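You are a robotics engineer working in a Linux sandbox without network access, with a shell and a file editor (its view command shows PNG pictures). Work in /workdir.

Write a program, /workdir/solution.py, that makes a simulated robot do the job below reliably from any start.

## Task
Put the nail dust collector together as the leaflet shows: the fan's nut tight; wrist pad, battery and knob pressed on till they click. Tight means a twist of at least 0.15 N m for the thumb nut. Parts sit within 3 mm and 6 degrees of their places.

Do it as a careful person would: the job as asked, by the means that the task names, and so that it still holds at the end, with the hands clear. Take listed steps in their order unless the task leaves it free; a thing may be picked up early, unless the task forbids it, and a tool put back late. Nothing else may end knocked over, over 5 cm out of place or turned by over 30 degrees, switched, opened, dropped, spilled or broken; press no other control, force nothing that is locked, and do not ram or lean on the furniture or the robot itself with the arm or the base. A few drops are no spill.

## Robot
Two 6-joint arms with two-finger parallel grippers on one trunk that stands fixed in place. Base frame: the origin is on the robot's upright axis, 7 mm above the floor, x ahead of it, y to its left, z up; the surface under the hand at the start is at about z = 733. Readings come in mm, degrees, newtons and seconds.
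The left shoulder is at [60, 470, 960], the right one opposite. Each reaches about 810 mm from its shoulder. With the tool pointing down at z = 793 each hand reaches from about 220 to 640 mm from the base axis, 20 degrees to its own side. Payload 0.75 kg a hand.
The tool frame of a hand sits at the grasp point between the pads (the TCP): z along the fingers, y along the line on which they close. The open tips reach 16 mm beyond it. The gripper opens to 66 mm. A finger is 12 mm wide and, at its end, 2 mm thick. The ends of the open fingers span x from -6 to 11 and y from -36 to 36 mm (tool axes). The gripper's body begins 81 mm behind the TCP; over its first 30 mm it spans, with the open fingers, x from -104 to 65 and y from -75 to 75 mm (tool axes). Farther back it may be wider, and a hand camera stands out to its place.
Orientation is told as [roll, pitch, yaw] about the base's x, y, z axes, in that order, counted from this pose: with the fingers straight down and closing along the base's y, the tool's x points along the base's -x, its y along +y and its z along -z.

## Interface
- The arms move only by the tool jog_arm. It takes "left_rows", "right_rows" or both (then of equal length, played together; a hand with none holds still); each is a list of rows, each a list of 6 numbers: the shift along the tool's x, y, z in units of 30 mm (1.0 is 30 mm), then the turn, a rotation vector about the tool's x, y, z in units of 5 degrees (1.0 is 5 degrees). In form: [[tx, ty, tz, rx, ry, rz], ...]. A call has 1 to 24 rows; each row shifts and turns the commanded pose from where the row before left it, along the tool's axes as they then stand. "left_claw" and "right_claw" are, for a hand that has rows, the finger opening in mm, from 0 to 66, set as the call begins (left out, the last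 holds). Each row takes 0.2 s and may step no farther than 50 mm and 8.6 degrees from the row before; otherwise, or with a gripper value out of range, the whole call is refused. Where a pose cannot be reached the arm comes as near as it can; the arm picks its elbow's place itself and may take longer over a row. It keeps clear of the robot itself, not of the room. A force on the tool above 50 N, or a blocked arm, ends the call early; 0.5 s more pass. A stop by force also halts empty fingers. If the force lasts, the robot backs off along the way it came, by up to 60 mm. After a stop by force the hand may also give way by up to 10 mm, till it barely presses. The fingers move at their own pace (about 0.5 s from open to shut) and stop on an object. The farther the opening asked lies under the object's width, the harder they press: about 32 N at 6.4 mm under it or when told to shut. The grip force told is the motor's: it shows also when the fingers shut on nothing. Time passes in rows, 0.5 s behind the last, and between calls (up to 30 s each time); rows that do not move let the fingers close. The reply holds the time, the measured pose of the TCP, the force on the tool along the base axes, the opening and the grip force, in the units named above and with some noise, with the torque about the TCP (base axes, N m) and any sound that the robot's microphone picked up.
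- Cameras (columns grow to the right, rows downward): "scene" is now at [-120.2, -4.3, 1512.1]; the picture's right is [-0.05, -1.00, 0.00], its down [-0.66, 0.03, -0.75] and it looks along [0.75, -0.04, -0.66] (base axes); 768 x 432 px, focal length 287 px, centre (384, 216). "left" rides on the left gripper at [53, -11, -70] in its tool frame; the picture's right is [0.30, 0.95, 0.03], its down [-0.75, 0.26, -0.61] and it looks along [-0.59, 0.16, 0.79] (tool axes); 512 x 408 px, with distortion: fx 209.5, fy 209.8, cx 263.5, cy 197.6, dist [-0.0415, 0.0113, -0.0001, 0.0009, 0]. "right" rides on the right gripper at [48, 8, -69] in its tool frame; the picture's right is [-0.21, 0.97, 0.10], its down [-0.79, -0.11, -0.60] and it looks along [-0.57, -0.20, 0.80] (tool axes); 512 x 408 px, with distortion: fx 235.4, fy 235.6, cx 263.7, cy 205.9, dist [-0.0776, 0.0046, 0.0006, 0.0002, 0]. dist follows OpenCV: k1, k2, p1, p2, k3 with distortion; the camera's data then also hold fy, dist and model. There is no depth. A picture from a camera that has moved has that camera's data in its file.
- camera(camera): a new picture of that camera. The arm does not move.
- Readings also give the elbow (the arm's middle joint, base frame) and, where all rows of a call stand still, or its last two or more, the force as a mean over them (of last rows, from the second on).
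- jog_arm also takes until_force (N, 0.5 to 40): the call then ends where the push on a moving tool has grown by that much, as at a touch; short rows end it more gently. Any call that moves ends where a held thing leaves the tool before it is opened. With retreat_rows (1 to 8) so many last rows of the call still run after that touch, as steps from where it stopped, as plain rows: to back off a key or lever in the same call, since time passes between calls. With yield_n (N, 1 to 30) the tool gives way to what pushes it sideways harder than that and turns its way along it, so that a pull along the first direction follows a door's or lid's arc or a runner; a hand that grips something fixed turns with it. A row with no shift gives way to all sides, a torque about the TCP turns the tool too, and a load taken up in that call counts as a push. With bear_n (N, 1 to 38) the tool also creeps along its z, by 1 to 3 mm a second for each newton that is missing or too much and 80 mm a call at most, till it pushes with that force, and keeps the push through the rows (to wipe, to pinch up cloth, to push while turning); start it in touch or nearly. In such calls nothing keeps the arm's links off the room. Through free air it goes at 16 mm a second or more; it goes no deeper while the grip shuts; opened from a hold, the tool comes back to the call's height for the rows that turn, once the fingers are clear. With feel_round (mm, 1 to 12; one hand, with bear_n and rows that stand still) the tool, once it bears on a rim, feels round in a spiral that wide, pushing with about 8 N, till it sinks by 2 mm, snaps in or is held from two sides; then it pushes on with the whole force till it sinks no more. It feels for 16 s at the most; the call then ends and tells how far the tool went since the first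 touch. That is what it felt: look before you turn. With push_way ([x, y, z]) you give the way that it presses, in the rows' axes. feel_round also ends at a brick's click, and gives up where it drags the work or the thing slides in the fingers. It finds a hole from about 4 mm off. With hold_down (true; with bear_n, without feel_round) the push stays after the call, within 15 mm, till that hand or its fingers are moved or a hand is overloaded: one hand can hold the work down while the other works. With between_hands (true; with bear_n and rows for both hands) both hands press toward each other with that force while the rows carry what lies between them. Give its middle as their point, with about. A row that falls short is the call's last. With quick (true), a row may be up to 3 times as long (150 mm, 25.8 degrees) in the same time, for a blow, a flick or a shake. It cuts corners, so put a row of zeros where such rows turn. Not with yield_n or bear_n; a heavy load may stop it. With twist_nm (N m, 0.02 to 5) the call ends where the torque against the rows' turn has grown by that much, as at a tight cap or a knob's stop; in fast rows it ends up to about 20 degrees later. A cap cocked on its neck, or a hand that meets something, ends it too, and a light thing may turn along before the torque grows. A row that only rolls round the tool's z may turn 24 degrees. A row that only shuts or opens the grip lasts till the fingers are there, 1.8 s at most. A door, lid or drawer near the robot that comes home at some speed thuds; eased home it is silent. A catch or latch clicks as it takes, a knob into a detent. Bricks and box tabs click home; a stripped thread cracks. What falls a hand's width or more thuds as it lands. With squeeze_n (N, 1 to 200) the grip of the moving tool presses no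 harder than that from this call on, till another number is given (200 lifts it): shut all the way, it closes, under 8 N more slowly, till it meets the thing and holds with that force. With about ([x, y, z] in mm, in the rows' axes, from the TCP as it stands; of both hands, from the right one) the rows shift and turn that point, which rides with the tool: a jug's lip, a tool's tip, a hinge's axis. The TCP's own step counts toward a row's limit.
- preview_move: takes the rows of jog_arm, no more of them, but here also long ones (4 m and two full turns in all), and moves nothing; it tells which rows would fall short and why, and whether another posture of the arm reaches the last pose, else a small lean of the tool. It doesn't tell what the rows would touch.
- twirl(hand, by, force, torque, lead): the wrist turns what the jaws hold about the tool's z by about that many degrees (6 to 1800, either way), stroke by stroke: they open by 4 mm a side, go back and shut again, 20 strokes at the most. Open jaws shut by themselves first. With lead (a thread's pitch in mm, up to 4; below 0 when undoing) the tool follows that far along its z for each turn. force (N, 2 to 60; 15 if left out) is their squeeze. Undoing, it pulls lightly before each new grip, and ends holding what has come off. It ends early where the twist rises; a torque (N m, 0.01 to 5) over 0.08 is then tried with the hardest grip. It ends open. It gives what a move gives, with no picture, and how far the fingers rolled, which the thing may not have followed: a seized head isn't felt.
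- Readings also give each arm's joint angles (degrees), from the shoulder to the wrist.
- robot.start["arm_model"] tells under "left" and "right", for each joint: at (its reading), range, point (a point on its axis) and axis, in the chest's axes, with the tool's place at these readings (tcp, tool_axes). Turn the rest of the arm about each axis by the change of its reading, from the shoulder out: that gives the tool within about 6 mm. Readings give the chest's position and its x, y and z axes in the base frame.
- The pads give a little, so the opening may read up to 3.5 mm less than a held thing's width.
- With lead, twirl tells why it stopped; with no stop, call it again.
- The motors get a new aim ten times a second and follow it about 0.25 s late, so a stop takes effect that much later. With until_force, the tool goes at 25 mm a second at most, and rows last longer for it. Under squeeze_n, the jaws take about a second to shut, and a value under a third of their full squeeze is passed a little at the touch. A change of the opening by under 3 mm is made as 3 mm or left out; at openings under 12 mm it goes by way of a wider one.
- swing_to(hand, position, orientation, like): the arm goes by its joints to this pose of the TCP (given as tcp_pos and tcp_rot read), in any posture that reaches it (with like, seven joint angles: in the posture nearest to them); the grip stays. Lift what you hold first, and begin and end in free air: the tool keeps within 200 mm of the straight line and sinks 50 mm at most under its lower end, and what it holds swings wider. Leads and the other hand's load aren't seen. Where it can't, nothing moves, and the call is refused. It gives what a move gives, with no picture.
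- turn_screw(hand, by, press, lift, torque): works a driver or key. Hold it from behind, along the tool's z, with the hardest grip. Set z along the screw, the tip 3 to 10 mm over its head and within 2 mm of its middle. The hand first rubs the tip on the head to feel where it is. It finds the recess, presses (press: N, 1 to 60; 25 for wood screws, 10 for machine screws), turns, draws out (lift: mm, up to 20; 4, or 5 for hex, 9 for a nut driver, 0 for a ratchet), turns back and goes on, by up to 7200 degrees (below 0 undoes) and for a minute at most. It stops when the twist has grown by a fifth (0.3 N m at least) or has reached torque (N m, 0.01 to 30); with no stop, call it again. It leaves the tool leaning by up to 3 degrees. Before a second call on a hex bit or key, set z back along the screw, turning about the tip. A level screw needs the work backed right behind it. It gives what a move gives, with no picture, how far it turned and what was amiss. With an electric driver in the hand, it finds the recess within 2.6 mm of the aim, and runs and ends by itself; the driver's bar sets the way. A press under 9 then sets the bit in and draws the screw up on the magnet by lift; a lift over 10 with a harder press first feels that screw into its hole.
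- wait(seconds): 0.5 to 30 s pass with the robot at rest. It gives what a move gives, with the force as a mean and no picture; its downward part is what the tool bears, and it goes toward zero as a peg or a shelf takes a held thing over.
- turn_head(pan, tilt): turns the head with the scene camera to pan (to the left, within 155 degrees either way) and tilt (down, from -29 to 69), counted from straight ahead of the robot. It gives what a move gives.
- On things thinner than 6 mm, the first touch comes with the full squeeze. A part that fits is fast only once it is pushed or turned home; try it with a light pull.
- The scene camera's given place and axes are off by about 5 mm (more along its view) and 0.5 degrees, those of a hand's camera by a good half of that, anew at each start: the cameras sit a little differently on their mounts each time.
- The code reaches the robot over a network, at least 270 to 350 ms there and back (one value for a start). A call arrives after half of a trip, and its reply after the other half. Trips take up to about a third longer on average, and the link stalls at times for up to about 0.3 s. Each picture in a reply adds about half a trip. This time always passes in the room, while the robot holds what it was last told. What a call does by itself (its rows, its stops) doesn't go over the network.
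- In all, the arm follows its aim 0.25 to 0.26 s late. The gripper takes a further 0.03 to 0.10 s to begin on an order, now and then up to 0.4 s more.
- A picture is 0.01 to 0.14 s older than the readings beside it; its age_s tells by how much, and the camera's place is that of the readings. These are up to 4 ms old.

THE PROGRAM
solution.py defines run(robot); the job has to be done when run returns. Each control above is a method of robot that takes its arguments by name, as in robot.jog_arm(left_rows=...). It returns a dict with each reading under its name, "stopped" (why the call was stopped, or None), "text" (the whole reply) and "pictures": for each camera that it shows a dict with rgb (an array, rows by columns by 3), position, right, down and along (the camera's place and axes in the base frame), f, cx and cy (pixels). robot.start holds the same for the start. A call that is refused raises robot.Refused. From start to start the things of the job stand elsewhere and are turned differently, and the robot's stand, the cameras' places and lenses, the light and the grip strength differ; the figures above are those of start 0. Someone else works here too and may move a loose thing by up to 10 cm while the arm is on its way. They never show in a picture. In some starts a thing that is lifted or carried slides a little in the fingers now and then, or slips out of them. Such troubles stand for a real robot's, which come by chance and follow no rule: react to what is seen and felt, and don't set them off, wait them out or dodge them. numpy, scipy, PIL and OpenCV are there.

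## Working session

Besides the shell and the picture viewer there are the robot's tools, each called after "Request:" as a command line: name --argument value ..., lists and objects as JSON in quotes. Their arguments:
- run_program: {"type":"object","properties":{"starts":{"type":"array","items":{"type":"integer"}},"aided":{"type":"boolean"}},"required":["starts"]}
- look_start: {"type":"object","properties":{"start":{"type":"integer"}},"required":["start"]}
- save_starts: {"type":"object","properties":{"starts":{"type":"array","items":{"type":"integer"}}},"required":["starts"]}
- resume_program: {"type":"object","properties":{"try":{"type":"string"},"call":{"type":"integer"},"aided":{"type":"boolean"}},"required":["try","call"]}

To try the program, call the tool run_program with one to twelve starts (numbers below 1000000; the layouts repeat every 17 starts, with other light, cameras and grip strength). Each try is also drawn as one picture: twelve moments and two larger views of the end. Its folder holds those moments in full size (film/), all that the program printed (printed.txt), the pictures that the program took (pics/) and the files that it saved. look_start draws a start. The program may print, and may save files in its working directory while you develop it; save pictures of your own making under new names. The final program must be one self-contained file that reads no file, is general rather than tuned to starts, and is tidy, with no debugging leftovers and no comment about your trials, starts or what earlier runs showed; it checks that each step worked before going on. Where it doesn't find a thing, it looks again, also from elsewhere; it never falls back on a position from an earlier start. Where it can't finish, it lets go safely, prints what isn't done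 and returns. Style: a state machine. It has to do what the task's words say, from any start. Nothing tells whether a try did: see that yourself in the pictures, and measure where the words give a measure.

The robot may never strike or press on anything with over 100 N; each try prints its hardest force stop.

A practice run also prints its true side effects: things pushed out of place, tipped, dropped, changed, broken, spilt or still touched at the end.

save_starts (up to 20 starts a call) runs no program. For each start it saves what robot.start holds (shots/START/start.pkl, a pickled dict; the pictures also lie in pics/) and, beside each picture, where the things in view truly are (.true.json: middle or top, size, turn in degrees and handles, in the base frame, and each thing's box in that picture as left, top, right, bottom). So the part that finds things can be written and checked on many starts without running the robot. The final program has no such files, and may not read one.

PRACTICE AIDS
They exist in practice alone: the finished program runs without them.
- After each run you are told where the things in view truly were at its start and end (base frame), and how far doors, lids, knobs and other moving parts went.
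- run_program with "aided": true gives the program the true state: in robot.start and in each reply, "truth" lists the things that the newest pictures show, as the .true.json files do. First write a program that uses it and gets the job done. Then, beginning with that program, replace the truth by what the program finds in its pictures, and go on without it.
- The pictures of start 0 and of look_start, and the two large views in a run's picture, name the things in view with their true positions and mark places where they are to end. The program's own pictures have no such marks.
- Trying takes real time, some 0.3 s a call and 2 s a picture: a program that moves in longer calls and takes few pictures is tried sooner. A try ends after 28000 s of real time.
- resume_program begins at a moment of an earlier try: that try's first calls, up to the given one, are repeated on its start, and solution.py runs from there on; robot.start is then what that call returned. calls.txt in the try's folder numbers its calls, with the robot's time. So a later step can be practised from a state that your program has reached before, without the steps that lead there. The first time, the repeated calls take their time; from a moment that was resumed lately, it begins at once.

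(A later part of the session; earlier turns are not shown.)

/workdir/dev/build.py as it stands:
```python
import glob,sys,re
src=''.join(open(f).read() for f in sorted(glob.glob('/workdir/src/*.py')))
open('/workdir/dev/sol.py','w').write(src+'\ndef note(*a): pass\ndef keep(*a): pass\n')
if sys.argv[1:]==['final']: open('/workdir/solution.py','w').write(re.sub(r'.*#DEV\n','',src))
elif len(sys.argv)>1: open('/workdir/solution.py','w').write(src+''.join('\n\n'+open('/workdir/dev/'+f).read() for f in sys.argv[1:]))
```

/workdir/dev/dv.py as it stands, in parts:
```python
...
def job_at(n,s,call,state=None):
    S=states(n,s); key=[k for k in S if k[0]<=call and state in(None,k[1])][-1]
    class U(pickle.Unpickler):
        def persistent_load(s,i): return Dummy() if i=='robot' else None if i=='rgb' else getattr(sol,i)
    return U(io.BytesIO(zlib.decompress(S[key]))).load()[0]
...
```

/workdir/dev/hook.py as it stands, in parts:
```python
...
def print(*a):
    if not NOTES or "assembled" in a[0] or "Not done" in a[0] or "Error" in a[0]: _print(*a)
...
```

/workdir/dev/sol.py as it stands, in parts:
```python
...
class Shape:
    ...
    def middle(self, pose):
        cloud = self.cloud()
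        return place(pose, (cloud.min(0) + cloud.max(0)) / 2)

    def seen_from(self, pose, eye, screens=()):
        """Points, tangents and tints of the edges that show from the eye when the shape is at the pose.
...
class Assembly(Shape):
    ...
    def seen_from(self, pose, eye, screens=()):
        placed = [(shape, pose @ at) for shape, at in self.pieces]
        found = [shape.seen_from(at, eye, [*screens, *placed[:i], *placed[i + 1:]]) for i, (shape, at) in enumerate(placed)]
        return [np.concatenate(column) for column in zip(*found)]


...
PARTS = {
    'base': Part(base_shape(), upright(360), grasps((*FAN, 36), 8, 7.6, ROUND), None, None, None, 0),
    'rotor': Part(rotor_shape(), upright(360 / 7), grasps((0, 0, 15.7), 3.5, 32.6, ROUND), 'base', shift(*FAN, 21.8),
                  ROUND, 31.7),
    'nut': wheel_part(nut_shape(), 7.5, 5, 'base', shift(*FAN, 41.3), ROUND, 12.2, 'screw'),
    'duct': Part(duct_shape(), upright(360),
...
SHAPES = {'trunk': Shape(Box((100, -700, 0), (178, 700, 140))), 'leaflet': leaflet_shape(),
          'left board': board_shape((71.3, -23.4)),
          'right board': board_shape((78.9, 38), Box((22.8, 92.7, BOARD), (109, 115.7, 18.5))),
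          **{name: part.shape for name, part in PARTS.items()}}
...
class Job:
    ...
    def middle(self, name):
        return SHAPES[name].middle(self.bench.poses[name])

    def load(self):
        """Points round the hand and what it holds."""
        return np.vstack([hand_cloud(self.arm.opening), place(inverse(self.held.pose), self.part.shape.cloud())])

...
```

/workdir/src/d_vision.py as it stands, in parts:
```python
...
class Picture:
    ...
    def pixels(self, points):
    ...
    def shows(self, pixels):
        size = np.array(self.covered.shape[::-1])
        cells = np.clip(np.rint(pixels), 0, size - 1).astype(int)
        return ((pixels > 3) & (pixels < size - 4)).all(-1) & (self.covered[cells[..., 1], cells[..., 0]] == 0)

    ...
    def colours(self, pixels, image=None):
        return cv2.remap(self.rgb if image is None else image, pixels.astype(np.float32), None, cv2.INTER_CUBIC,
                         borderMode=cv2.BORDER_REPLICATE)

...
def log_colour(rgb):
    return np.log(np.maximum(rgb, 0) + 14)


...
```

```bash
cd /workdir; sed -n 341,700p src/i_job.py
```

```text
        self.bench.fitted.append('base')
        return self.calibrate_overview

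    def calibrate_overview(self):
        """Finds by how much the scene camera sees the base off the place where the hands have found it."""
        self.park()
        self.look_over_table()
        known = self.bench.poses['base']
        match = max((fit(SHAPES['base'], shift(*offset) @ known, [self.bench.overview], (10, 10, 0.1, 0.1, 0.1, 1), (3, 2, 2))
                     for offset in lattice((-10, -10), (10, 10), 10)), key=merit)
        note('scene', match.share, (match.pose - known)[:2, 3])  #DEV
        if match.share > 0.5 and length((match.pose - known)[:2, 3]) < 25:
            self.scene_error = (match.pose - known)[:2, 3]
        return self.choose

    def choose(self):
        """Looks over the table and decides what to do next."""
        self.park()
        self.rounds[len(self.to_do)] += 1
        if not self.to_do or self.rounds[len(self.to_do)] > 14:
            return self.report
        self.look_over_table()
        self.bench.survey()
        self.stops = None
        if not self.bench.fitted:
            return self.calibrate
        if 'nut' in self.to_do and self.planner.base_too_far():
            return self.make_room
        self.name = self.to_do[0]
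        return self.check if self.name in self.bench.fitted else self.find

    def make_room(self):
        """Chooses where the base has to go for the nut to be in reach, and what has to give way to it first."""
        self.name, self.stops = 'base', self.planner.base_stops()
        if not self.stops:
            raise Setback('there is no free place within reach')
        goal = self.stops[0].pose
        note('base goal', between(np.eye(4), goal), self.stops[0].cost, self.planner.in_the_way(goal))  #DEV
        if self.planner.in_the_way(goal):
            self.name = self.planner.in_the_way(goal)[0]
            self.stops = [stop for stop in self.planner.free_stops(self.name) if length((stop.pose - goal)[:3, 3]) > 190]
        else:
            self.stops = [stop for stop in self.stops if not self.planner.in_the_way(stop.pose)]
        return self.find

    def find(self):
        """Seeks the part with a hand camera, and measures it from two sides."""
        name, size = self.name, length(np.ptp(self.part.shape.cloud(), 0)[:2]) / 2
        for point, distance, sideways, slant, tumbled in self.search_views(size):
            match = self.face(point, distance, sideways, slant) and self.recognise(name, point, LYING, tumbled)
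            if match:
                self.bench.move(name, match.pose)
                if self.face(self.middle(name), 55 + size, -1.3 * sideways, 25, keeping=1) and self.track(name, LYING, False):
                    self.last_seen[name], self.before = self.bench.poses[name], self.bench.overview
                    self.track_neighbours()
                    return self.prepare if name == 'base' or not self.in_guide() else self.check
        raise Setback('not found')

    def prepare(self):
        """Chooses the arm and the grasp, and whether the part has to change grasps on the way."""
        name, planner, straight = self.name, self.planner, self.stops is None
        self.stops = planner.seat_stops(name) if straight else self.stops
        self.plan = planner.best_pick(name, self.stops, self.picks)
        if straight and self.plan.cost > RELAY_COST + 2:
            self.stops += planner.relay_stops(name)
            note('relay', self.plan.cost, Counter(stop.kind for stop in self.stops))  #DEV
            self.plan = planner.best_pick(name, self.stops, self.picks)
        if not np.isfinite(self.plan.cost):
            raise Setback('no grasp reaches it')
        note('plan', self.plan.cost, self.plan.arm.side, 'tilt', float(arccos(-(self.bench.poses[name] @ self.plan.grasp.pose)[2, 2])), 'skew', self.plan.skew, 'at', self.plan.grasp.pose[:3, 3])  #DEV
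        return self.pick

    def pick(self):
        name, (_, arm, grasp, skew) = self.name, self.plan
        self.use(arm)

        def goal(back=0, up=0):
            tool = self.bench.poses[name] @ skewed(grasp, skew)
            return tool @ shift(z=-back - up) if self.kept else shift(z=up) @ tool @ shift(z=-back)

        self.picks.append(goal())
        self.travel(arm.solve(goal(25, 25)), 66 if self.kept else self.planner.opening(name, grasp, goal(), TAKING))
        arm.glide([arm.solve(goal(15, 10))])
        for attempt in range(3):
            self.look(2)
            if not self.track(name, LYING) or length(between(self.picks[-1], goal())) > 45:
                raise Setback('it is not where it was')
            note('miss', between(goal(), arm.tool))  #DEV
            if (np.abs(between(goal(), arm.tool)[:3]) < (2.2, 3, 1.8)).all():
                break
            if attempt == 0:
                arm.glide([arm.solve(goal(0, 8))])
            arm.settle(goal(), place(goal(), (0, 0, TIP - 3)), (2, 2, 3, 3) if self.kept else (1.2, 1.5, 2, 2.5))
        miss = between(self.bench.poses[name] @ grasp.pose @ PINCH, arm.tool @ PINCH)
        self.held = grasp._replace(pose=grasp.pose @ PINCH @ nudge(miss * (1, 0, 1, 0, 1, 0)) @ inverse(PINCH))
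        arm.grip(0)
        self.check_grip()
        self.fastened.discard(name)
        return self.take_over if self.kept else self.drag if name == 'base' else self.lift

    def drag(self):
        """Slides the base over the table by its shaft."""
        start, stop = self.bench.poses['base'], self.best_stop(self.stops)
        if not stop:
            raise Setback('there is nowhere to slide it')
        self.arm.slide(place(stop.pose, (*FAN, 1.5)) - place(start, (*FAN, 0)), 6)
        self.bench.move('base', stop.pose)
        note('dragged', between(np.eye(4), start), between(np.eye(4), stop.pose), self.arm.force, true('base'))  #DEV
        self.arm.relax()
        self.release()
        return self.choose

    def lift(self):
        """Lifts the part, edging away from a close neighbour."""
        arm, ways = self.arm, np.vstack([np.zeros(3), ring(8) * 15]) + 50 * UP
        gaps = self.bench.clearance(np.array([shift(*way * 0.3) @ arm.tool for way in ways]), self.load(), self.name, *BOARDS)
        arm.slide(ways[gaps.argmax() if 0 < gaps[0] < min(12, gaps.max() - 2) else 0])
        self.lifted_at, self.tries = arm.joints, 0
        self.look()
        self.measure_hold()
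        note(true(self.name))  #DEV
        return self.carry

    def carry(self):
        """Chooses where to take the held part; after several tries, it goes back to the table."""
        self.tries += 1
        self.stop = self.best_stop(self.stops) if self.tries < 5 else None
        if not self.stop and self.tries < 8:
            self.stops += self.planner.relay_stops(self.name)
            anywhere = [stop._replace(cost=stop.cost + 40) for stop in self.planner.free_stops(self.name)]
            self.stop = self.best_stop([stop for stop in self.stops if stop.kind == 'table' or self.tries < 5] + anywhere)
        if not self.stop:
            return self.let_go
        return {'seat': self.align, 'table': self.set_down, 'air': self.hand_over}[self.stop.kind]

    def hand_over(self):
        """Holds the part out for the other hand."""
        self.travel(self.arm.solve(self.stop.pose @ self.held.pose))
        self.look()
        self.measure_hold()
        note('meeting', between(np.eye(4), self.stop.pose), self.arm.tool[:3, 2], (self.stop.pose @ self.stop.taker.grasp.pose)[:3, 1:3].T.ravel())  #DEV
        self.plan = self.stop.taker
        self.swap_hands()
        return self.pick

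    def take_over(self):
        self.swap_hands()
        self.step_back()
        self.lifted_at = self.arm.joints
        self.look()
        self.measure_hold()
        return self.carry

    def set_down(self):
        arm, pose = self.arm, self.stop.pose
        note('set down', between(np.eye(4), pose))  #DEV
        self.travel(arm.solve(shift(z=45) @ pose @ self.held.pose))
        self.look()
        self.measure_hold()
        goal = pose @ self.held.pose
        arm.descend(goal, goal[:3, 3], (4, 2, 1.5, 4), 6, 2 if place(goal, (0, 0, TIP))[2] - pose[2, 3] > 8 else -2)
        arm.relax()
        self.bench.move(self.name, pose)
        note(true(self.name))  #DEV
        self.release()
        return self.choose

    def let_go(self):
        """Lowers the part as far as there is room where it was taken, and leaves it."""
        self.travel(self.lifted_at)
        self.arm.slide(-max(2, self.bench.depth(self.arm.tool, self.load(), self.name)) * UP, 5)
        self.release()
        return self.choose

    def align(self):
        """Carries the part to where the camera sees most of the collector, and measures both."""
        arm, goal, (shape, screens) = self.arm, self.seat_tool(), self.sight('base')

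        def worth(tool):
            picture = self.calibration.picture(arm.side, arm.solve(tool), arm.first_shot, arm.opening)
            points = shape.seen_from(self.bench.poses['base'], picture.eye, screens[:-1] + [(self.part.shape, tool @ inverse(self.held.pose))])[0]
            return min(picture.shows(picture.pixels(points)).sum(), 300) / (300 + length((tool - goal)[:3, 3]))

        tools = np.array([shift(*offset) @ shift(z=self.part.entry + height) @ goal for height in (40, 75, 140)
                          for offset in np.vstack([np.zeros(3), ring(8) * 50, ring(8) * 100, ring(8) * 170])])
        tools = tools[(leeway(arm.solve(tools)) > 0) & (self.bench.clearance(tools, self.load(), self.name) > 18)]
        if not len(tools):
            raise Setback('no place to look from')
        self.travel(arm.solve(sorted(tools, key=worth, reverse=True)[min(2 * self.tries - 2, len(tools) - 1)]))
        note('  view', (arm.tool - goal)[:3, 3])  #DEV
        self.look()
        self.measure_hold()
        self.track_collector(self.part.host)
        return self.insert

    def insert(self):
        """Takes the part into its guide and down to its seat."""
        arm, part = self.arm, self.part
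        self.travel(arm.solve(shift(z=part.entry + 35) @ self.seat_tool()))
        arm.glide([arm.solve(shift(z=part.entry + 24) @ self.seat_tool())], 5)
        self.look(1)
        self.measure_hold()
        self.track_collector(part.host)
        arm.clicked = False
        if part.foot:
            self.lean_in()
        else:
            self.feel_in()
        note('  entered', self.off_seat(), arm.force, true_rel(self.name))  #DEV
        self.sink(max(part.entry - 8, 0))
        note('  sunk', self.off_seat(), true_rel(self.name))  #DEV
        if self.on_rim():
            raise Setback('it does not go in')
        if part.entry > 15:
            self.sink(0)
        most, spare = PUSHES[part.hold]
        arm.push(PINCH[:3, 3], most, self.off_seat()[2] - spare)
        if part.hold == 'click' and arm.clicked:
            self.fastened.add(self.name)
        note('  in', self.off_seat(), true_rel(self.name))  #DEV
        self.release()
        return self.check

    def check(self):
        """Sees how the part sits, from a second side if the first view gives cause for doubt."""
        name, part, bench = self.name, self.part, self.bench
        bench.fitted += [name] * (name not in bench.fitted)
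        bench.fixed = [other for other in bench.fixed if other != name]
        for sideways in (50, -50):
            if not self.face(self.middle(name), 110, sideways, 35 if part.hold else 20):
                continue
            self.track_collector(part.host)
            guesses = [shift(z=height) @ seat for seat in self.planner.seats(name)[:4] for height in (0, part.entry / 2, part.entry)]
            match = best_fit(part.shape, guesses, self.pictures[0], (1.5, 1.5, 5, 3, 3, 5), self.screens(name))
            bench.poses[name] = match.pose
            off = self.off_seat()
            note('check', match.share, match.count, off, true_rel(name)); keep(self.pictures[0].pose, {name: match.pose})  #DEV
            if match.share > 0.4 and self.in_guide():
                if part.hold and (name not in self.fastened or off[2] > 2.5):
                    return self.tighten if part.hold == 'screw' else self.press
                bench.poses[name] = match.pose @ inverse(nudge(off)) @ nudge(off * (1, 1, 0, 0, 0, 1))
                bench.fixed += [name] * (name != 'rotor')
                self.to_do.remove(name)
                return self.choose
        bench.fitted.remove(name)
        raise Setback('it is not on its seat')

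    def tighten(self):
        """Winds the nut down stroke by stroke, and twists it tight while pressing the collector onto the table."""
        self.use(self.planner.nut_turners(self.bench.poses['base'])[0])
        arm, bench = self.arm, self.bench
        stands = shift(*FAN, 44.3 + TIP) @ np.array([turn(z=yaw) @ turn(y=180) @ shift(-1.7) for yaw in range(0, 360, 5)])
        stand = stands[np.abs(arm.solve(bench.poses['base'] @ stands)[:, 5] + 160).argmin()]
        self.travel(arm.solve(shift(z=45) @ bench.poses['base'] @ stand), 50)
        free = True
        for stroke in range(16):
            self.look()
            self.track_collector('base')
            match = best_fit(SHAPES['nut'], [bench.poses['base'] @ shift(*FAN, z) for z in (42, 45, 48)], self.pictures[0], (1, 1, 4, .1, .1, .1))
            bench.poses['nut'] = match.pose
            note('nut at', match.share, self.off_seat()[:3]); keep(self.pictures[0].pose, {'nut': match.pose})  #DEV
            if match.share < 0.2:
                raise Setback('it is not on the shaft')
            stand = stands[np.abs(arm.solve(bench.poses['base'] @ stands)[:, 5] + 160).argmin()]
            goal = bench.poses['base'] @ stand
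            arm.settle(goal, place(goal, (0, 0, TIP)), (0.9, 1.4, 2, 10))
            arm.grip(0)
            if not 20 < arm.opening / self.calibration.scale < 28:
                raise Setback('the fingers are not on it')
            if free or self.off_seat()[2] > 2:
                free = arm.roll(165, 15, twist_nm=0.1)
            else:
                arm.strain(7, (0, 0, TIP))
                note('strained', arm.force, between(goal, arm.tool)[:3])  #DEV
                free = arm.roll(arm.aim[5] + 46, 2, twist_nm=0.26)
                arm.relax()
                if not free:
                    self.fastened.add('nut')
            note(between(goal, arm.tool)[:3], true_rel('nut'), true('base') and true('base')['yaw'])  #DEV
            arm.grip(50)
            if 'nut' in self.fastened:
                arm.slide(50 * UP)
                return self.check
            arm.roll(-160)
        raise Setback('it does not get tight')

    def press(self):
        """Pushes on the part with the shut fingertips, harder and harder, till it clicks."""
        top = place(self.bench.poses[self.name], (0, 0, self.part.shape.cloud()[:, 2].max()))
        arm, goal = self.planner.presser(self.name, top)
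        self.use(arm)
        self.travel(arm.solve(shift(z=30) @ goal), 0)
        arm.clicked = False
        arm.descend(goal, top, (1, 2, 3, 10), 5, 0)
        arm.push(place(inverse(goal), top), 36)
        if not arm.clicked and self.off_seat()[2] > 1.5:
            raise Setback('it does not click')
        self.fastened.add(self.name)
        arm.slide(40 * UP)
        return self.check

    def recover(self):
        """Gets the hand clear, and goes on with what it holds or else afresh."""
        self.arm.relax()
        if self.kept:
            self.step_back()
        arm = self.arm
        if self.held and (self.name == 'base' or not self.gripping()):
            pose, self.held = arm.tool @ inverse(self.held.pose), None
            self.last_seen[self.name] = shift(z=-self.bench.depth(pose, self.part.shape.cloud(), self.name)) @ pose
        if not self.held and arm.opening > 2:
            arm.grip(arm.opening + 15)
        if arm.tool[2, 3] < 200:
            arm.slide(50 * UP, 5)
        if not self.held:
            return self.choose
        if self.tries < 8:
            self.travel(self.lifted_at)
            self.look_over_table()
            self.bench.follow_collector()
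        return self.carry

    def give_up(self):
        for arm in self.arms:
            arm.jog([[0.0] * 6] * 5, **{arm.side + '_claw': float(min(arm.opening + 15, 66))})
        return self.report

    def report(self):
        print('Not done: ' + ', '.join(dict.fromkeys(self.to_do)) if self.to_do else 'The collector is assembled.')


def run(robot):
    job = Job(robot)
    job.run(job.survey)
```

```bash
cd /workdir/dev; cat hook.py t_drop.py u.sh s.sh n.sh res.sh ed.py; cat ev.py corpus.py
```

```text
import pickle, time, traceback
np.set_printoptions(precision=1, suppress=True, linewidth=200)
LOG, NOTES, TRUTH = [], [], {}
def note(*a):
    NOTES.append('%d ' % (len(LOG) - 1) + ' '.join('%.2f' % x if isinstance(x, float) else str(x) for x in a))
def keep(*a): LOG[-1][2].setdefault('marks', []).append(a)
def true(name): return next((t for n, t in TRUTH.items() if name.split()[0] in n.split() and 'board' not in n), None)
def true_rel(name, host='base'):
    t, b = true(name), true(host)
    if not t or not b: return None
    s = true('base')['size'][0] / 208
    return 'TRUE', spin(2, -b['yaw']) @ (np.array(t['centre']) - [*b['centre'][:2], b['foot_top_z'][0]]) / s, (t['yaw'] - b['yaw'] + 180) % 360 - 180, t['tilt']
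class Tap:
    def __init__(s, r): s.r = r; s.start = r.start; s.Refused = r.Refused; s.add('start', {}, r.start)
    def add(s, n, k, o):
        LOG.append((n, k, o))
        for t in o.get('truth') or (): TRUTH[t['name']] = t
    def __getattr__(s, n):
        def f(**k):
            try: o = getattr(s.r, n)(**k)
            except s.Refused as e: note('REFUSED', n, e); raise
            s.add(n, k, o); return o
        return f
main = run
_print = print
def print(*a):
    if not NOTES or "assembled" in a[0] or "Not done" in a[0] or "Error" in a[0]: _print(*a)
def run(robot):
    t = time.process_time()
    try: main(Tap(robot))
    except Exception: note(traceback.format_exc()); print(traceback.format_exc()[-600:])
    note('cpu', time.process_time() - t)
    pickle.dump(LOG, open('log.pkl', 'wb')); pickle.dump(STATES, open('states.pkl', 'wb')); open('notes.txt', 'w').write('\n'.join(NOTES) + '\n')
import io, zlib
STATES = {}
class P(pickle.Pickler):
    def persistent_id(s, o):
        if isinstance(o, Tap): return 'robot'
        if isinstance(o, type) and globals().get(o.__name__) is o: return o.__name__
        if isinstance(o, np.ndarray) and o.ndim == 3 and o.shape[0] > 400 and o.shape[1] > 400: return 'rgb'
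def snapshot(job, state):
    b = io.BytesIO(); P(b).dump((job, state.__name__, TRUTH)); STATES[len(LOG) - 1, state.__name__] = zlib.compress(b.getvalue(), 1)
def restore(robot, folder, call, state):
    class U(pickle.Unpickler):
        def persistent_load(s, i): return robot if i == 'robot' else np.zeros((408, 512, 3), np.float32) if i == 'rgb' else globals()[i]
    job, state, truth = U(io.BytesIO(zlib.decompress(pickle.load(open(f'/workdir/runs/{folder}/states.pkl', 'rb'))[call, state]))).load()
    TRUTH.update(truth); job.pictures = []
    class R: start = pickle.load(open('/workdir/shots/0/start.pkl', 'rb'))
    new = Job(R)
    for a, b in zip([job, job.bench, job.planner, job.calibration] + job.arms, [new, new.bench, new.planner, new.calibration] + new.arms): a.__dict__ = {**b.__dict__, **a.__dict__}
    return job
DROP = list(PARTS)[1:]
def run(robot, job=None, state='survey'):
    job = job or Job(robot); rng = np.random.default_rng(int(abs(robot.start['left_tcp_pos'][0]) * 10) + SEED); todo = list(DROP); insert = Job.insert
    def dropping(self):
        if self.name not in todo: return insert(self)
        todo.remove(self.name); arm = self.arm; r = rng.choice([4, 15, 40]); off = ring(36)[rng.integers(36)] * r
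        self.travel(arm.solve(shift(*off[:2], self.part.entry + rng.uniform(25, 50)) @ self.seat_tool()))
        arm.jog([[0.0] * 6] * 5, **{arm.side + '_claw': arm.opening + 9}); arm.jog([[0.0] * 6] * 5, **{arm.side + '_claw': 0.0})
        note('DROPPED', self.name, r, true_rel(self.name)); self.rounds[len(self.to_do)] = 9
        raise Setback('test drop')
    dropping.__name__ = 'insert'; Job.insert = dropping
    job.run(getattr(job, state))
SEED = 0
#!/bin/bash
# u.sh run : drops and setbacks of each start
for d in /workdir/runs/$(printf %03d $1)_start*; do s=${d##*start}; echo -n "[$s] "; ./n.sh $1 $s 0 99999 "SETBACK|DROPPED|Error" | sed -E 's/SETBACK //; s/stopped in row [0-9]+ \([a-z]+ hand\): //; s/ \(the readings.*//' | awk '{k=$0; sub(/^[0-9]+ /,"",k); if(k=="test drop") next; if(k==p){n++} else {if(n) printf " x%d",n+1; n=0; printf " | %s",$0}; p=k} END{if(n) printf " x%d",n+1; print ""}'; done
#!/bin/bash
W=${W:-170} ./n.sh "$@" | grep -vE "^[0-9]+ (moved [01]|settled|follow|miss|\{|roll|== (prepare|pick|lift|choose|insert))"
#!/bin/bash
# n.sh run start from to [pattern]
awk -v a=${3:-0} -v b=${4:-99999} '$1+0>=a && $1+0<=b' /workdir/runs/$(printf %03d $1)_start$2/notes.txt | grep -E "${5:-.}" | sed -E 's/\[ +/[/g; s/ +/ /g; s/array//g; s/np.float64//g; s/\. /. /g' | sed -E "s/; the commanded.*//; s/'TRUE', /T/; s/-0\. /0 /g; s/0\. /0 /g" | cut -c1-${W:-190}
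#!/bin/bash
# res.sh folder call state
cat > t_res.py <<F
def run(robot):
    job=restore(robot,'$1',$2,'$3'); job.run(job.$3)
F
python build.py t_res.py hook.py && python -c "import sol; print('ok')"
import re
def sub(f,a,b,n=1):
    p='/workdir/src/'+f; s=open(p).read(); assert s.count(a)==n,(f,a[:60],s.count(a)); open(p,'w').write(s.replace(a,b))
def redef(f,new):
    """replaces the def/class of the same name and indent"""
    p='/workdir/src/'+f; s=open(p).read(); new=new.strip('\n'); ind,kind,name=re.match(r'( *)(def|class) (\w+)',new).groups()
    m=re.findall(rf'^{ind}{kind} {name}\b.*\n(?:(?:\n)*{ind} +.*\n)*',s,re.M); assert len(m)==1,(name,len(m)); open(p,'w').write(s.replace(m[0],new+'\n'))
def drop(f,name,ind=''):
    p='/workdir/src/'+f; s=open(p).read(); m=re.findall(rf'^{ind}(?:def|class) {name}\b.*\n(?:(?:\n)*{ind} +.*\n)*\n*',s,re.M); assert len(m)==1,(name,len(m)); open(p,'w').write(s.replace(m[0],''))
_redef=redef
def redef(f,new):
    """several defs: those that do not exist yet go in beside their neighbour"""
    s=open('/workdir/src/'+f).read(); new=new.strip('\n'); ind=re.match(' *',new).group()
    names=re.findall(rf'^{ind}(?:def|class) (\w+)',new,re.M)
    old=[m for n in names for m in re.findall(rf'^{ind}(?:def|class) {n}\b.*\n(?:(?:\n)*{ind} +.*\n)*',s,re.M)]; assert old,names
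    for m in old[1:]: s=re.sub(r'\n\n?'*0+r'\n+'+re.escape(m),'\n',s,1)
    assert s.count(old[0])==1,names; open('/workdir/src/'+f,'w').write(s.replace(old[0],new+'\n'))
from dv import *
import collections
R=collections.defaultdict(list); D=collections.defaultdict(list)
for n,ok,kind,tag,S,cam,cov,P in pickle.load(open('corpus.pkl','rb')):
    pic=Picture(S,cam); pic.covered=np.unpackbits(cov).reshape(408,512)
    m=fit(SHAPES[n],P,[pic],LYING,(5,4,3,2,2)); R[n,ok].append((m.share,tag)); D[n,ok].append(length(between(P,m.pose)[:3]))
for n in list(PARTS)[1:]:
    a,b=([x[0] for x in R[n,k]] or [0] for k in(True,False))
    print(f'{n:14}',len(a),np.percentile(a,[0,5,25,50]),len(b),np.percentile(b,[50,90,100]),min(R[n,True])[1],max(R[n,False],default=(0,''))[1],np.percentile(D[n,True],[50,100]))
"""collects matches with truth labels"""
from dv import *
import sys,re
C=[]
for r in (32,33,34):
  for d in sorted(glob.glob(f'/workdir/runs/{int(r):03d}_*')):
    s=d.split('start')[1]; L=load(int(r),s); job=job_at(int(r),s,9999)
    for l in open(d+'/notes.txt'):
        m=re.match(r'(\d+) (recognise|track) ([a-z ]+) ([\d.]+) ([\d.]+)',l)
        if not m or 'hidden' in l or m[3]=='base': continue
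        i=int(m[1]); T=truths(L,i); M=L[i][2].get('marks',[]); n=m[3]
        cam,P=[(c,p[n]) for c,p in M if n in p][0]; e=length(SHAPES[n].middle(P)-job.calibration.to_work(shift(*T[n]['centre']))[:3,3])
        if P[2,3]>30 and e<40 or 15<e<90: continue
        o=[x[2] for x in L[:i] if 'left_tcp_pos' in x[2]][-1]; pic=picture_at(L,i,job)
        if len(pic.edges(SHAPES[n],P,2)[0])>30: C.append((n,e<15,m[2],f'{r}:{s}:{i}',L[i][2]['pictures'][L[i][1]['camera']],cam,np.packbits(pic.covered),P))
pickle.dump(C,open('corpus.pkl','wb')); print(len(C))
```

```bash
cd /workdir/dev; cat dv.py mk.py mm.py t_res.py; ls ../runs; df -h /workdir | tail -1
```

```text
from sol import *
from tl import *
np.set_printoptions(precision=2,suppress=True,linewidth=170)
def given(c):
    U,_,V=np.linalg.svd(np.c_[c['right'],c['down'],c['along']]); T=shift(*c['position']); T[:3,:3]=U@V; return T
def draw(pic,items,z=2,screens=(),g=.65,reach=2):
    im=cv2.resize(gam(np.clip(pic.rgb,0,255),g),None,fx=z,fy=z,interpolation=cv2.INTER_CUBIC)
    cs,_=cv2.findContours(cv2.resize(pic.covered,None,fx=z,fy=z,interpolation=0),cv2.RETR_LIST,1); cv2.drawContours(im,cs,-1,(0,120,255),1)
    for sh,T in items:
        P,_,off,cl=pic.edges(sh,T,reach,screens)
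        for a,o,c in zip(pic.pixels(P),off,cl): cv2.circle(im,tuple((((a+.5)*z-.5)*16).astype(int)),20,(0,230,0) if c>.1 and abs(o)<.8 else (255,0,0),-1,cv2.LINE_AA,4)
    return im
def crop(im,pic,P,z,w):
    u=(pic.pixels(np.array(P,float))*z).astype(int); im=cv2.copyMakeBorder(im,w,w,w,w,0); u=np.clip(u,0,np.array(im.shape[1::-1])-2*w)
    return im[u[1]:u[1]+2*w,u[0]:u[0]+2*w]
def geofit(build,g,free,views,reaches=(5,4,3,3,2,2,2),sig=2.,pose_sig=(.4,.4,.4,.5,.5,3)):
    """views: list of [picture,pose,screens]; fits geometry g and a small pose change per view"""
    g=dict(g); g0=dict(g); n=len(free); P0=[v[1] for v in views]
    for reach in reaches:
        sh=build(**g); ds=[build(**{**g,k:g[k]+.01}) for k in free]; N=n+6*len(views); H=np.zeros((N,N)); b=np.zeros(N); st=[]
        for i,(pic,T,scr) in enumerate(views):
            P,S,off,cl=pic.edges(sh,T,reach,scr); I=list(range(n))+list(range(n+6*i,n+6*i+6))
            W=1/np.square(pose_sig); H[I[n:],I[n:]]+=W; b[I[n:]]-=W*between(P0[i],T)
            if len(P)<5: continue
            cols=[]
            for d in ds:
                Q=d.seen_from(T,pic.eye)[0]; D=Q[None]-P[:,None]; j=length(D).argmin(1); D=D[np.arange(len(P)),j]; D[length(D)>.1]=0; cols.append((D*S).sum(1)/.01)
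            J=np.c_[np.array(cols).T,S@T[:3,:3],np.radians(np.cross(P-T[:3,3],S))@T[:3,:3]]; w=cl/(1+(off/(.35*reach))**2)**2
            H[np.ix_(I,I)]+=J.T@(J*w[:,None]); b[I]+=J.T@(w*off); st.append(np.mean((abs(off)<.8)&(cl>.1)))
        for j,k in enumerate(free): H[j,j]+=1/sig**2; b[j]-=(g[k]-g0[k])/sig**2
        x=np.linalg.solve(H,b)
        for j,k in enumerate(free): g[k]+=x[j]
        for i,v in enumerate(views): v[1]=v[1]@nudge(x[n+6*i:n+6*i+6])
    print(np.array(st),', '.join(f'{k}={v:.1f}' for k,v in g.items())); return g
import io,zlib,sol
class Dummy:
    class Refused(Exception): pass
def states(n,s): return pickle.load(open(f'/workdir/runs/{n:03d}_start{s}/states.pkl','rb'))
def job_at(n,s,call,state=None):
    S=states(n,s); key=[k for k in S if k[0]<=call and state in(None,k[1])][-1]
    class U(pickle.Unpickler):
        def persistent_load(s,i): return Dummy() if i=='robot' else None if i=='rgb' else getattr(sol,i)
    return U(io.BytesIO(zlib.decompress(S[key]))).load()[0]
def picture_at(L,i,job):
    side=L[i][1]['camera']; S=L[i][2]['pictures'][side]
    if side=='scene': return Picture(S,job.calibration.to_work(shot_pose(S)))
    o=[x[2] for x in L[:i] if 'left_tcp_pos' in x[2]][-1]
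    return job.calibration.picture(side,backward(side,read_pose(o[side+'_tcp_pos'],o[side+'_tcp_rot'])),S,o[side+'_grip_width'])
KEY={'base':'base','rotor':'rotor','duct':'duct','teal':'teal filter','yellow':'yellow filter','grille':'grille','nut':'nut','pad':'pad','battery':'battery','knob':'knob'}
def truths(L,i):
    out={}
    for x in L[:i+1]:
        for t in x[2].get('truth',[]):
            out.update({KEY[k]:t for k in KEY if k in t['name'].split() and 'board' not in t['name'] and 'towel' not in t['name'] and 'shirt' not in t['name']})
    return out
"""mk.py run start call... : pictures with marks"""
from dv import *
import sys
def marked(L,i,z=2):
    while L[i][0]!='camera': i-=1
    S=L[i][2]['pictures'][L[i][1]['camera']]; M=L[i][2].get('marks',[]); poses={}
    for cam,p in M: poses.update(p)
    return draw(Picture(S,M[-1][0] if M else np.eye(4)),[(SHAPES[k],T) for k,T in poses.items()],z)
if __name__=='__main__':
    L=load(int(sys.argv[1]),sys.argv[2]); I=[int(x) for x in sys.argv[3:]]
    sheet([marked(L,i) for i in I],2 if len(I) in(2,4) else min(3,len(I)),'a.png',I,(512,408) if len(I)>4 or len(I)==3 else (640,510))
"""mm.py run start:call ... : pictures with marks from several starts"""
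from mk import *
Ls={}; ims=[]
for a in sys.argv[2:]:
    s,i=a.split(':'); L=Ls.get(s) or Ls.setdefault(s,load(int(sys.argv[1]),s)); ims.append(marked(L,int(i)))
n=len(ims); sheet(ims,2 if n in(2,4) else min(3,n),'a.png',sys.argv[2:],(512,408) if n>4 or n==3 else (640,510))
def run(robot):
    job=restore(robot,'029_start0',21,'find'); job.run(job.find)
002_start0
003_start7
004_start10
004_start13
004_start3
005_start0
006_start0
007_start0
008_start0
009_start21
009_start22
009_start26
009_start29
009_start33
009_start35
010_start3
011_start3
011_start7
012_start3
013_start3
014_start3
014_start7
015_start3
015_start7
016_start10
016_start3
016_start7
017_start10
017_start3
017_start7
018_start0
018_start3
018_start7
019_start0
019_start3
020_start3
021_start3
022_start0
024_start11
024_start14
024_start15
024_start2
024_start6
024_start8
025_start0
026_start0
027_start0
028_start0
029_start0
030_start0
031_start0
032_start1
032_start2
032_start3
032_start5
032_start6
032_start7
032_start8
032_start9
033_start10
033_start12
033_start13
033_start4
034_start1
034_start11
034_start14
034_start15
034_start16
034_start4
/dev/vda        252G  6.3G   75G   8% /
```

```bash
cd /workdir/dev; cat tint.py tl.py; python build.py; python tint.py | head -50; ./u.sh 34
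```

```text
from dv import *
import glob
sh=SHAPES['base']; rim=Shape(*sh.solids); rim.samples=sh.samples[sh.samples[:,6]==PINK].copy()
opts=[[1.1,-1.8,.7],[.6,-1.6,1],[.3,-1.3,1],[0,-1,1],[-.3,-.7,1]]
for d in ['017_start3','017_start7','017_start10']:
    L=pickle.load(open(f'/workdir/runs/{d}/log.pkl','rb')); res=[]
    for i,(n,k,o) in enumerate(L[:70]):
        for cam,p in o.get('marks',[])[:1]:
            if 'base' in p and k['camera']!='scene':
                pic=Picture(o['pictures'][k['camera']],cam); r=[]
                for t in opts:
                    TINTS[PINK]=t; P,_,off,cl=pic.edges(rim,p['base'],2); r.append(np.mean((abs(off)<.8)&(cl>.1)))
                res.append(r)
    print(d,len(res),np.mean(res,0) if res else '')
import pickle,numpy as np,cv2,glob
def load(n,s='*'):
    d=glob.glob(f'/workdir/runs/{n:03d}_start{s}')[0]
    return pickle.load(open(d+'/log.pkl','rb'))
def shots(L):
    out=[];last=L[0][2]
    for n,k,o in L:
        if 'left_tcp_pos' in o: last=o
        if n=='camera':
            c=dict(o['pictures'][k['camera']]); c['name']=k['camera']; c['state']=last; c['truth']=o.get('truth'); out.append(c)
    return out
def sheet(ims,cols,path,labels=None,size=None):
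    if size is None: size=ims[0].shape[1::-1]
    w,h=size; rows=(len(ims)+cols-1)//cols
    W=np.zeros((rows*h,cols*w,3),np.uint8)
    for i,im in enumerate(ims):
        t=cv2.resize(im,(w,h),interpolation=cv2.INTER_AREA if im.shape[1]>w else cv2.INTER_CUBIC)
        if t.ndim==2: t=cv2.cvtColor(t,cv2.COLOR_GRAY2RGB)
        t=np.ascontiguousarray(t)
        cv2.putText(t,str(labels[i] if labels is not None else i),(4,16),cv2.FONT_HERSHEY_SIMPLEX,0.5,(255,0,0),1)
        W[i//cols*h:i//cols*h+h,i%cols*w:i%cols*w+w]=t
    cv2.imwrite('/workdir/pics/'+path,W[:,:,::-1])
def gam(im,g=0.7): return (255*(im/255.)**g).astype(np.uint8)
def zoom(im,x0,y0,w,h,z=4,grid=20):
    t=cv2.resize(np.ascontiguousarray(im[y0:y0+h,x0:x0+w]),None,fx=z,fy=z,interpolation=cv2.INTER_CUBIC)
    if grid:
        for x in range(-(-x0//grid)*grid,x0+w,grid):
            X=int((x-x0+.5)*z); cv2.line(t,(X,0),(X,8),(255,0,0),1); cv2.putText(t,str(x),(X-10,20),0,0.35,(255,0,0),1)
            for y in range(-(-y0//grid)*grid,y0+h,grid): cv2.circle(t,(X,int((y-y0+.5)*z)),1,(255,0,0),-1)
        for y in range(-(-y0//grid)*grid,y0+h,grid):
            Y=int((y-y0+.5)*z); cv2.putText(t,str(y),(0,Y+4),0,0.35,(255,0,0),1)
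    return t
def plots(items,cols,path,size=(420,300)):
    """items: (title, [(x,y,colour),...])"""
    ims=[]
    for title,series in items:
        w,h=size; im=np.full((h,w,3),255,np.uint8)
        X=np.concatenate([s[0] for s in series]); Y=np.concatenate([s[1] for s in series]); x0,x1,y0,y1=X.min(),X.max()+1e-9,Y.min(),Y.max()+1e-9
        f=lambda x,y:(int(40+(x-x0)/(x1-x0)*(w-50)),int(h-22-(y-y0)/(y1-y0)*(h-45)))
        for t in np.linspace(0,1,5):
            x,y=x0+t*(x1-x0),y0+t*(y1-y0); cv2.line(im,f(x,y0),f(x,y1),(225,)*3); cv2.line(im,f(x0,y),f(x1,y),(225,)*3)
            cv2.putText(im,f'{x:.3g}',(f(x,y0)[0]-18,h-6),0,.36,(0,0,0)); cv2.putText(im,f'{y:.2f}',(0,f(x0,y)[1]+4),0,.36,(0,0,0))
        for x,y,c in series:
            for a,b in zip(x,y): cv2.circle(im,f(a,b),2,c,-1)
        ims.append(im)
    sheet(ims,cols,path,[i[0] for i in items])
017_start3 13 [nan nan nan nan nan]
017_start7 12 [nan nan nan nan nan]
017_start10 13 [nan nan nan nan nan]
[1]  | 107 DROPPED rotor 40 (T([-61.7, 114.1, 19.1]), 108.0, 14) | 172 DROPPED nut 4 (T([-38.5, 11.5, 55.3]), -81.0, 0) | 184 it is not where it was x2 | 223 out of reach | 235 it is not where it was | 253 it is not in the fingers
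[11]  | 54 DROPPED rotor 4 (T([-34.5, 23.1, 55.1]), -15.0, 53) | 120 something is in the way | 144 it is not where it was x3 | 226 something is in the way
[14]  | 77 DROPPED rotor 4 (T([-23.1, -5.2, 50.5]), 39.0, 40) | 100 it is not where it was | 173 DROPPED nut 4 (T([-1.8, 46.9, 29.3]), 63.0, 147) | 196 it is not where it was | 209 no grasp reaches it | 234 something is in the way x2 | 304 it is not in the fingers
[15]  | 82 DROPPED rotor 40 (T([-32.5, 105.2, 21.5]), 163.0, 18) | 164 DROPPED nut 15 (T([-57. , 224.8, 18.4]), 55.0, 90) | 324 DROPPED duct 4 (T([-31.9, -0.8, 59.4]), -1.0, 4) | 392 DROPPED teal filter 15 (T([-38.6, 11.8, 71.7]), -180.0, 5) | 419 the collector is not where it was x4 | 441 the held thing left the tool | 454 it is not where it was | 467 no grasp reaches it x3
[16]  | 53 DROPPED rotor 4 (T([-41.5, 27.2, 54.3]), -168.0, 43) | 106 no grasp reaches it x2 | 140 DROPPED nut 15 (T([-231.8, -54.3, 6.1]), -25.0, 0) | 160 no grasp reaches it | 174 it is not where it was | 204 it is not in the fingers | 221 it is not where it was | 231 no grasp reaches it
[4]  | 75 DROPPED rotor 4 (T([-39.2, 11.9, 31.3]), 173.0, 0) | 108 DROPPED nut 15 (T([16.4, 17.3, 30.3]), 103.0, 134) | 249 DROPPED duct 40 (T([-71.2, -27.7, 63.6]), 1.0, 8) | 304 DROPPED teal filter 15 (T([-27.7, 12.6, 85.8]), 179.0, 22) | 367 DROPPED yellow filter 40 (T([-2.2, -0.7, 102. ]), -180.0, 0) | 463 it is not in the fingers | 487 DROPPED grille 40 (T([-60 , 47.3, 102. ]), -1.0, 0) | 571 DROPPED pad 15 (T([-50 , -63.6, 110.1]), 0.0, 0) | 669 DROPPED battery 4 (T([262.1, 357.2, -689.6]), -19.0, 90) | 692 it is not where it was | 744 no grasp reaches it x2 | 859 it is not where it was | 914 no grasp reaches it
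numpy/_core/fromnumeric.py:3860: RuntimeWarning: Mean of empty slice.
  return _methods._mean(a, axis=axis, dtype=dtype,
numpy/_core/_methods.py:144: RuntimeWarning: invalid value encountered in scalar divide
  ret = ret.dtype.type(ret / rcount)
```

```bash
cd /workdir/dev; cat > tint.py <<'E'
from dv import *
import collections
R=collections.defaultdict(list)
for n,ok,kind,tag,S,cam,cov,P in pickle.load(open('corpus.pkl','rb')):
    pic=Picture(S,cam); pic.covered=np.unpackbits(cov).reshape(408,512); sh=SHAPES[n]
    px=pic.pixels(.7*sh.seen_from(P,pic.eye)[0]+.3*sh.middle(P)); px=px[pic.shows(px)]
    c=np.median(log_colour(pic.colours(px[None]))[0],0); g=log_colour(np.median(pic.rgb))
    R[n,ok].append((c[0]-c[1],c[1]-c[2],c.mean()-g,c.mean()))
for n in list(PARTS)[1:]:
    for k in (True,False):
        if R[n,k]: a=np.array(R[n,k]); print(f'{n:14}',k,len(a),*[np.percentile(a[:,j],[0,50,100]) for j in range(4)])
E
python tint.py; python ev.py
```

```text
rotor          True 81 [-0.11  0.01  0.12] [-0.09 -0.02  0.06] [-1.17 -0.46 -0.09] [3.49 4.05 4.42]
rotor          False 40 [-0.57  0.03  0.27] [-0.02  0.14  0.44] [-0.85  0.3   0.89] [3.72 4.88 5.24]
nut            True 121 [-0.04  0.25  0.38] [0.35 0.85 1.61] [-1.25 -0.41  0.78] [3.45 4.16 5.32]
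nut            False 68 [-0.42  0.06  0.26] [-0.1   0.06  0.62] [-0.79  0.26  1.13] [3.8  4.82 5.59]
duct           True 114 [-0.1   0.07  0.27] [-0.1   0.04  0.29] [-0.64  0.07  0.81] [3.97 4.64 5.42]
teal filter    True 44 [-0.36 -0.07  0.08] [-0.08  0.    0.08] [-0.84 -0.28  0.01] [3.72 4.13 4.41]
teal filter    False 85 [-0.07  0.09  0.44] [-0.15  0.08  0.28] [-0.89  0.19  0.89] [3.63 4.81 5.32]
yellow filter  True 36 [-0.08  0.04  0.11] [0.01 0.18 0.66] [0.11 0.37 0.57] [4.55 5.01 5.35]
yellow filter  False 94 [-0.12 -0.1   0.19] [-0.07 -0.05  0.46] [-0.18  0.29  0.86] [4.37 5.15 5.55]
grille         True 63 [-0.06  0.02  0.1 ] [-0.06  0.08  0.12] [-0.16  0.28  0.68] [4.26 5.12 5.42]
pad            True 40 [0.28 0.39 0.5 ] [-0.28 -0.07  0.  ] [-0.51  0.18  0.51] [4.13 4.75 5.39]
battery        True 59 [-0.51 -0.36 -0.05] [-0.53 -0.38 -0.08] [-0.47 -0.    0.64] [3.73 4.61 4.9 ]
battery        False 101 [-0.06 -0.01  0.24] [-0.08  0.03  0.32] [-0.97 -0.08  1.06] [3.62 4.53 5.41]
knob           True 16 [-0.06  0.01  0.05] [-0.04  0.    0.09] [-0.99 -0.56 -0.23] [3.3  4.03 4.35]
rotor          81 [0.58 0.59 0.66 0.7 ] 40 [0.22 0.45 0.68] 33:13:80 34:14:89 [0.32 4.92]
nut            121 [0.35 0.5  0.72 0.82] 68 [0.51 0.7  0.77] 34:14:196 34:1:212 [0.67 6.64]
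duct           114 [0.21 0.27 0.4  0.58] 1 [0. 0. 0.] 32:1:440  [0.75 5.27]
teal filter    44 [0.75 0.77 0.8  0.86] 85 [0.38 0.47 0.87] 33:12:322 34:15:465 [0.19 0.8 ]
yellow filter  36 [0.75 0.76 0.8  0.83] 94 [0.39 0.47 0.51] 32:7:360 33:13:419 [0.21 1.32]
grille         63 [0.78 0.9  0.96 0.99] 1 [0. 0. 0.] 34:4:450  [0.23 3.  ]
pad            40 [0.38 0.41 0.53 0.71] 1 [0. 0. 0.] 32:7:427  [0.53 1.94]
battery        59 [0.6  0.74 0.86 0.91] 101 [0.46 0.72 0.77] 32:8:457 34:4:842 [0.5  3.55]
knob           16 [0.47 0.59 0.72 0.83] 1 [0. 0. 0.] 33:10:556  [0.85 1.49]
```

```bash
cd /workdir/dev; ./s.sh 34 4 108 200 "TRUE|recognise|plan|set down|== " | head -50; echo; ./s.sh 34 15 164 290 "TRUE|recognise|plan|set down|== " | head -50
```

```text
108 DROPPED nut 15 (T([16.4, 17.3, 30.3]), 103.0, 134)
108 == recover nut left
113 == find nut left
115 recognise nut 0.37 67 73 [330.7 -94.8 18.3 69.6 69.1 -69.6] moved 138.03 False
117 recognise nut 0.97 62 70 [357. 17.4 21.7 -32.9 31.4 92.2] moved 5.39 True
119 plan 4.85 left tilt 12.49 skew (0, 0) at [-3. 0 20.4]
134 == carry nut left
134 == align nut left
150 down [0 0.1 8.9 0 -0.2 -6.2] [-1.1 2.8 1.2] (T([-38.3, 10.8, 56.5]), -15.0, 180)
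150 entered [0 0.1 8.9 0 -0.2 -6.2] [-1.1 2.8 1.2] (T([-38.3, 10.8, 56.5]), -15.0, 180)
151 sink [1.1 -2.4 7.7 0.3 -0.4 -1. ] [-4.8 10.7 4.7] (T([-38.1, 11.1, 54.5]), -12.0, 180)
152 sunk [1.1 -2.4 7.6 0.3 -0.4 -1. ] (T([-38.1, 11.1, 54.5]), -12.0, 180)
153 in [1.1 -2.4 7.5 0.3 -0.4 -1. ] (T([-38.1, 11.1, 54.5]), -12.0, 180)
155 == check nut left
157 check 0.69 68 [0.1 0.1 7.9 0 0 0 ] (T([-38.1, 11.1, 55.5]), -12.0, 180)
157 == tighten nut left
166 [-2.5 3. 1.5] (T([-38.1, 10.8, 53.5]), 24.0, 180) 100.00
174 [-1.9 0.9 0.7] (T([-38.9, 12. , 52.5]), 60.0, 180) 100.00
180 [0 -0.2 1.7] (T([-39.1, 11.3, 51.5]), 96.0, 180) 99.00
189 [-0.5 0.5 0.9] (T([-39.1, 11.3, 50.5]), 129.0, 180) 99.00
198 [0.2 0.8 1.6] (T([-38.2, 11.5, 50.5]), 172.0, 180) 98.00

164 DROPPED nut 15 (T([-57. , 224.8, 18.4]), 55.0, 90)
164 == recover nut left
169 == find nut left
171 recognise nut 0.64 73 73 [444.5 -276.2 16. -113.2 26. 112.7] moved 6.42 False
173 plan 6.47 right tilt 42.24 skew (-7, 0) at [-6.4 1.7 18.9]
186 == carry nut right
186 == align nut right
203 down [0 0.1 7.8 0.1 -0.9 -5.8] [0 -0.7 0.8] (T([-38.8, 12. , 55.3]), -13.0, 180)
203 entered [0 0.1 7.8 0.1 -0.9 -5.8] [0 -0.7 0.8] (T([-38.8, 12. , 55.3]), -13.0, 180)
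204 sink [0.4 -2. 7.8 0 -0.8 -0.5] [3. 0.6 3.2] (T([-38.7, 11.6, 55.3]), -24.0, 180)
205 sunk [1.1 -1.9 7.5 0.9 0.6 -0.6] (T([-38.7, 11.6, 55.3]), -24.0, 180)
206 in [1.1 -1.8 7.5 1. 0.7 -0.7] (T([-38.7, 11.6, 55.3]), -24.0, 180)
208 == check nut right
210 check 0.80 70 [0.1 0.1 8.6 0 0 0 ] (T([-38.7, 11.6, 55.3]), -24.0, 180)
210 == tighten nut right
219 [-0.9 1. 2.2] (T([-38.8, 12. , 54.3]), 13.0, 180) -173.00
231 [-1.7 0.2 1.9] (T([-39.1, 11.6, 53.3]), 49.0, 180) -175.00
241 [0.5 -0.1 1.5] (T([-38.1, 11.6, 52.3]), 85.0, 180) -175.00
250 [0.8 1.3 0.4] (T([-39.1, 11.6, 51.2]), 122.0, 180) -175.00
256 [1.1 0.4 0.7] (T([-38.6, 11.6, 50.2]), 159.0, 180) -178.00
264 [-0.3 0.7 1.3] (T([-38.6, 11.3, 49.2]), -161.0, 180) 177.00
275 [-0.3 1.1 0 ] (T([-37.8, 11.7, 49.2]), -129.0, 180) 176.00
284 [1.8 0.5 0.6] (T([-38.6, 11.8, 48.2]), 146.0, 180) 173.00
```

```bash
cd /workdir/dev; cat > q1.py <<'E'
from dv import *
for r in (31,32,33,34):
  for d in sorted(glob.glob(f'/workdir/runs/{r:03d}_*')):
    s=d.split('start')[1]; j=job_at(r,s,9999); c=Counter((x.side,x.stay) for x in j.calibration.sightings); print(r,s,dict(c),j.scene_error)
E
python q1.py; cat st.py mv.py
```

```text
"""st.py runs: share statistics of true and false matches, and hold tilt errors"""
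from dv import *
import sys,re,collections
R=collections.defaultdict(list); H=collections.defaultdict(list)
for r in sys.argv[1:]:
  for d in sorted(glob.glob(f'/workdir/runs/{int(r):03d}_*')):
    s=d.split('start')[1]; L=load(int(r),s); job=job_at(int(r),s,9999)
    for l in open(d+'/notes.txt'):
        m=re.match(r'(\d+) recognise ([a-z ]+) ([\d.]+) (\d+)',l); h=re.match(r'(\d+) hold (kept|\(.*?\)) ([\d.]+) ([\d.]+)',l)
        if not(m or h): continue
        i=int((m or h)[1]); T=truths(L,i); M=L[i][2].get('marks',[])
        if m and i>30:
            n=m[2]; P=[p[n] for _,p in M if n in p][0]; e=length(SHAPES[n].middle(P)-job.calibration.to_work(shift(*T[n]['centre']))[:3,3]); R[n,e<15].append(float(m[3]))
        if h:
            n,P=list(M[0][1].items())[0]; a=arccos(P[2,2]); a=min(abs(a-T[n]['tilt']),abs(abs(90-a)-T[n]['tilt']),abs(90+a-T[n]['tilt'])) if n=='battery' else abs(a-T[n]['tilt']); H[n].append((a,f'{r}:{s}:{i}',float(h[4])))
for n in PARTS: print(n,'true',np.percentile(R[n,True] or [0],[0,10,50]),'false',np.max(R[n,False] or [0]),'hold share',np.percentile([h[2] for h in H[n]] or [0],[0,10,50]),len(H[n]),[(round(a),w) for a,w,_ in H[n] if a>3])
"""mv.py run starts: moves of things that are not being handled"""
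from dv import *
import sys
for s in sys.argv[2:]:
    L=load(int(sys.argv[1]),s); N=open(f'/workdir/runs/{int(sys.argv[1]):03d}_start{s}/notes.txt').read().split('\n')
    S={int(l.split()[0]):l.split('== ')[1] for l in N if ' == ' in l}; last={}; out=[]; cur=''
    for i,x in enumerate(L):
        for t in x[2].get('truth',[]):
            n=t['name']; o=last.get(n); last[n]=(i,t)
            if not o or 'centre' not in t: continue
            d=length(np.subtract(t['centre'],o[1]['centre'])); a=abs((t.get('yaw',0)-o[1].get('yaw',0)+180)%360-180); k=abs(t.get('tilt',0)-o[1].get('tilt',0))
            w=[k for k in KEY if k in n.split()]; short=w[0] if w and 'board' not in n else n.split()[-1]
            mine=short in cur.split() and cur.split()[0] in('lift','align','insert','set_down','drag','tighten','recover','press','hand_over')
            if (d>4 or a>5 or k>4) and not mine and not (short=='rotor' and d<3): out.append(f"{o[0] if i-o[0]>1 else ''}-{i} {short} {d:.0f}mm y{a:.0f} t{t.get('tilt')} in {' '.join(cur.split()[:2])}")
        cur=S.get(i,cur)
    print(s,'; '.join(out))Traceback (most recent call last):
  File "/workdir/dev/q1.py", line 4, in <module>
    s=d.split('start')[1]; j=job_at(r,s,9999); c=Counter((x.side,x.stay) for x in j.calibration.sightings); print(r,s,dict(c),j.scene_error)
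                                                                                                                              ^^^^^^^^^^^^^
AttributeError: 'Job' object has no attribute 'scene_error'
```

```bash
cd /workdir/dev; sed -i 's/dict(c),j.scene_error/list(c.values()),getattr(j,"scene_error",0)/' q1.py; python q1.py; tail -qn1 ../runs/032*/notes.txt; for s in 3 6 8; do tail -n1 ../runs/032_start$s/calls.txt | cut -c1-80; done
```

```text
31 0 [6, 6, 6, 6] 0
32 1 [6, 6, 6, 6] 0
32 2 [5, 5, 7, 7] 0
32 3 [6, 6, 7, 7] 0
32 5 [5, 5, 6, 6] 0
32 6 [6, 6, 7, 7] 0
32 7 [5, 5, 6, 6] 0
32 8 [6, 6, 6, 6] 0
32 9 [6, 6, 5, 5] 0
33 10 [6, 6, 7, 7] [-8.51  1.63]
33 12 [7, 7, 7, 7] [ 3.09 -6.14]
33 13 [6, 6, 6, 6] [ 2.23 -1.1 ]
33 4 [6, 6, 6, 6] [-12.69   6.72]
34 1 [6, 6, 6, 6] [-8.02 -6.53]
34 11 [6, 6, 6, 6] [-4.27 -5.26]
34 14 [6, 6, 6, 6] [3.55 0.42]
34 15 [6, 6, 7, 7] [ 0.02 -0.62]
34 16 [5, 5, 6, 6] [ 2.69 -2.89]
34 4 [6, 6, 6, 6] [-12.13   6.92]
501 cpu 80.60
46 cpu 32.30
606 cpu 79.97
116 cpu 48.56
518 cpu 66.84
506 cpu 102.73
576 cpu 79.38
145 cpu 47.13
606 1333.1 s camera
518 1134.4 s camera
576 1318.0 s camera
```

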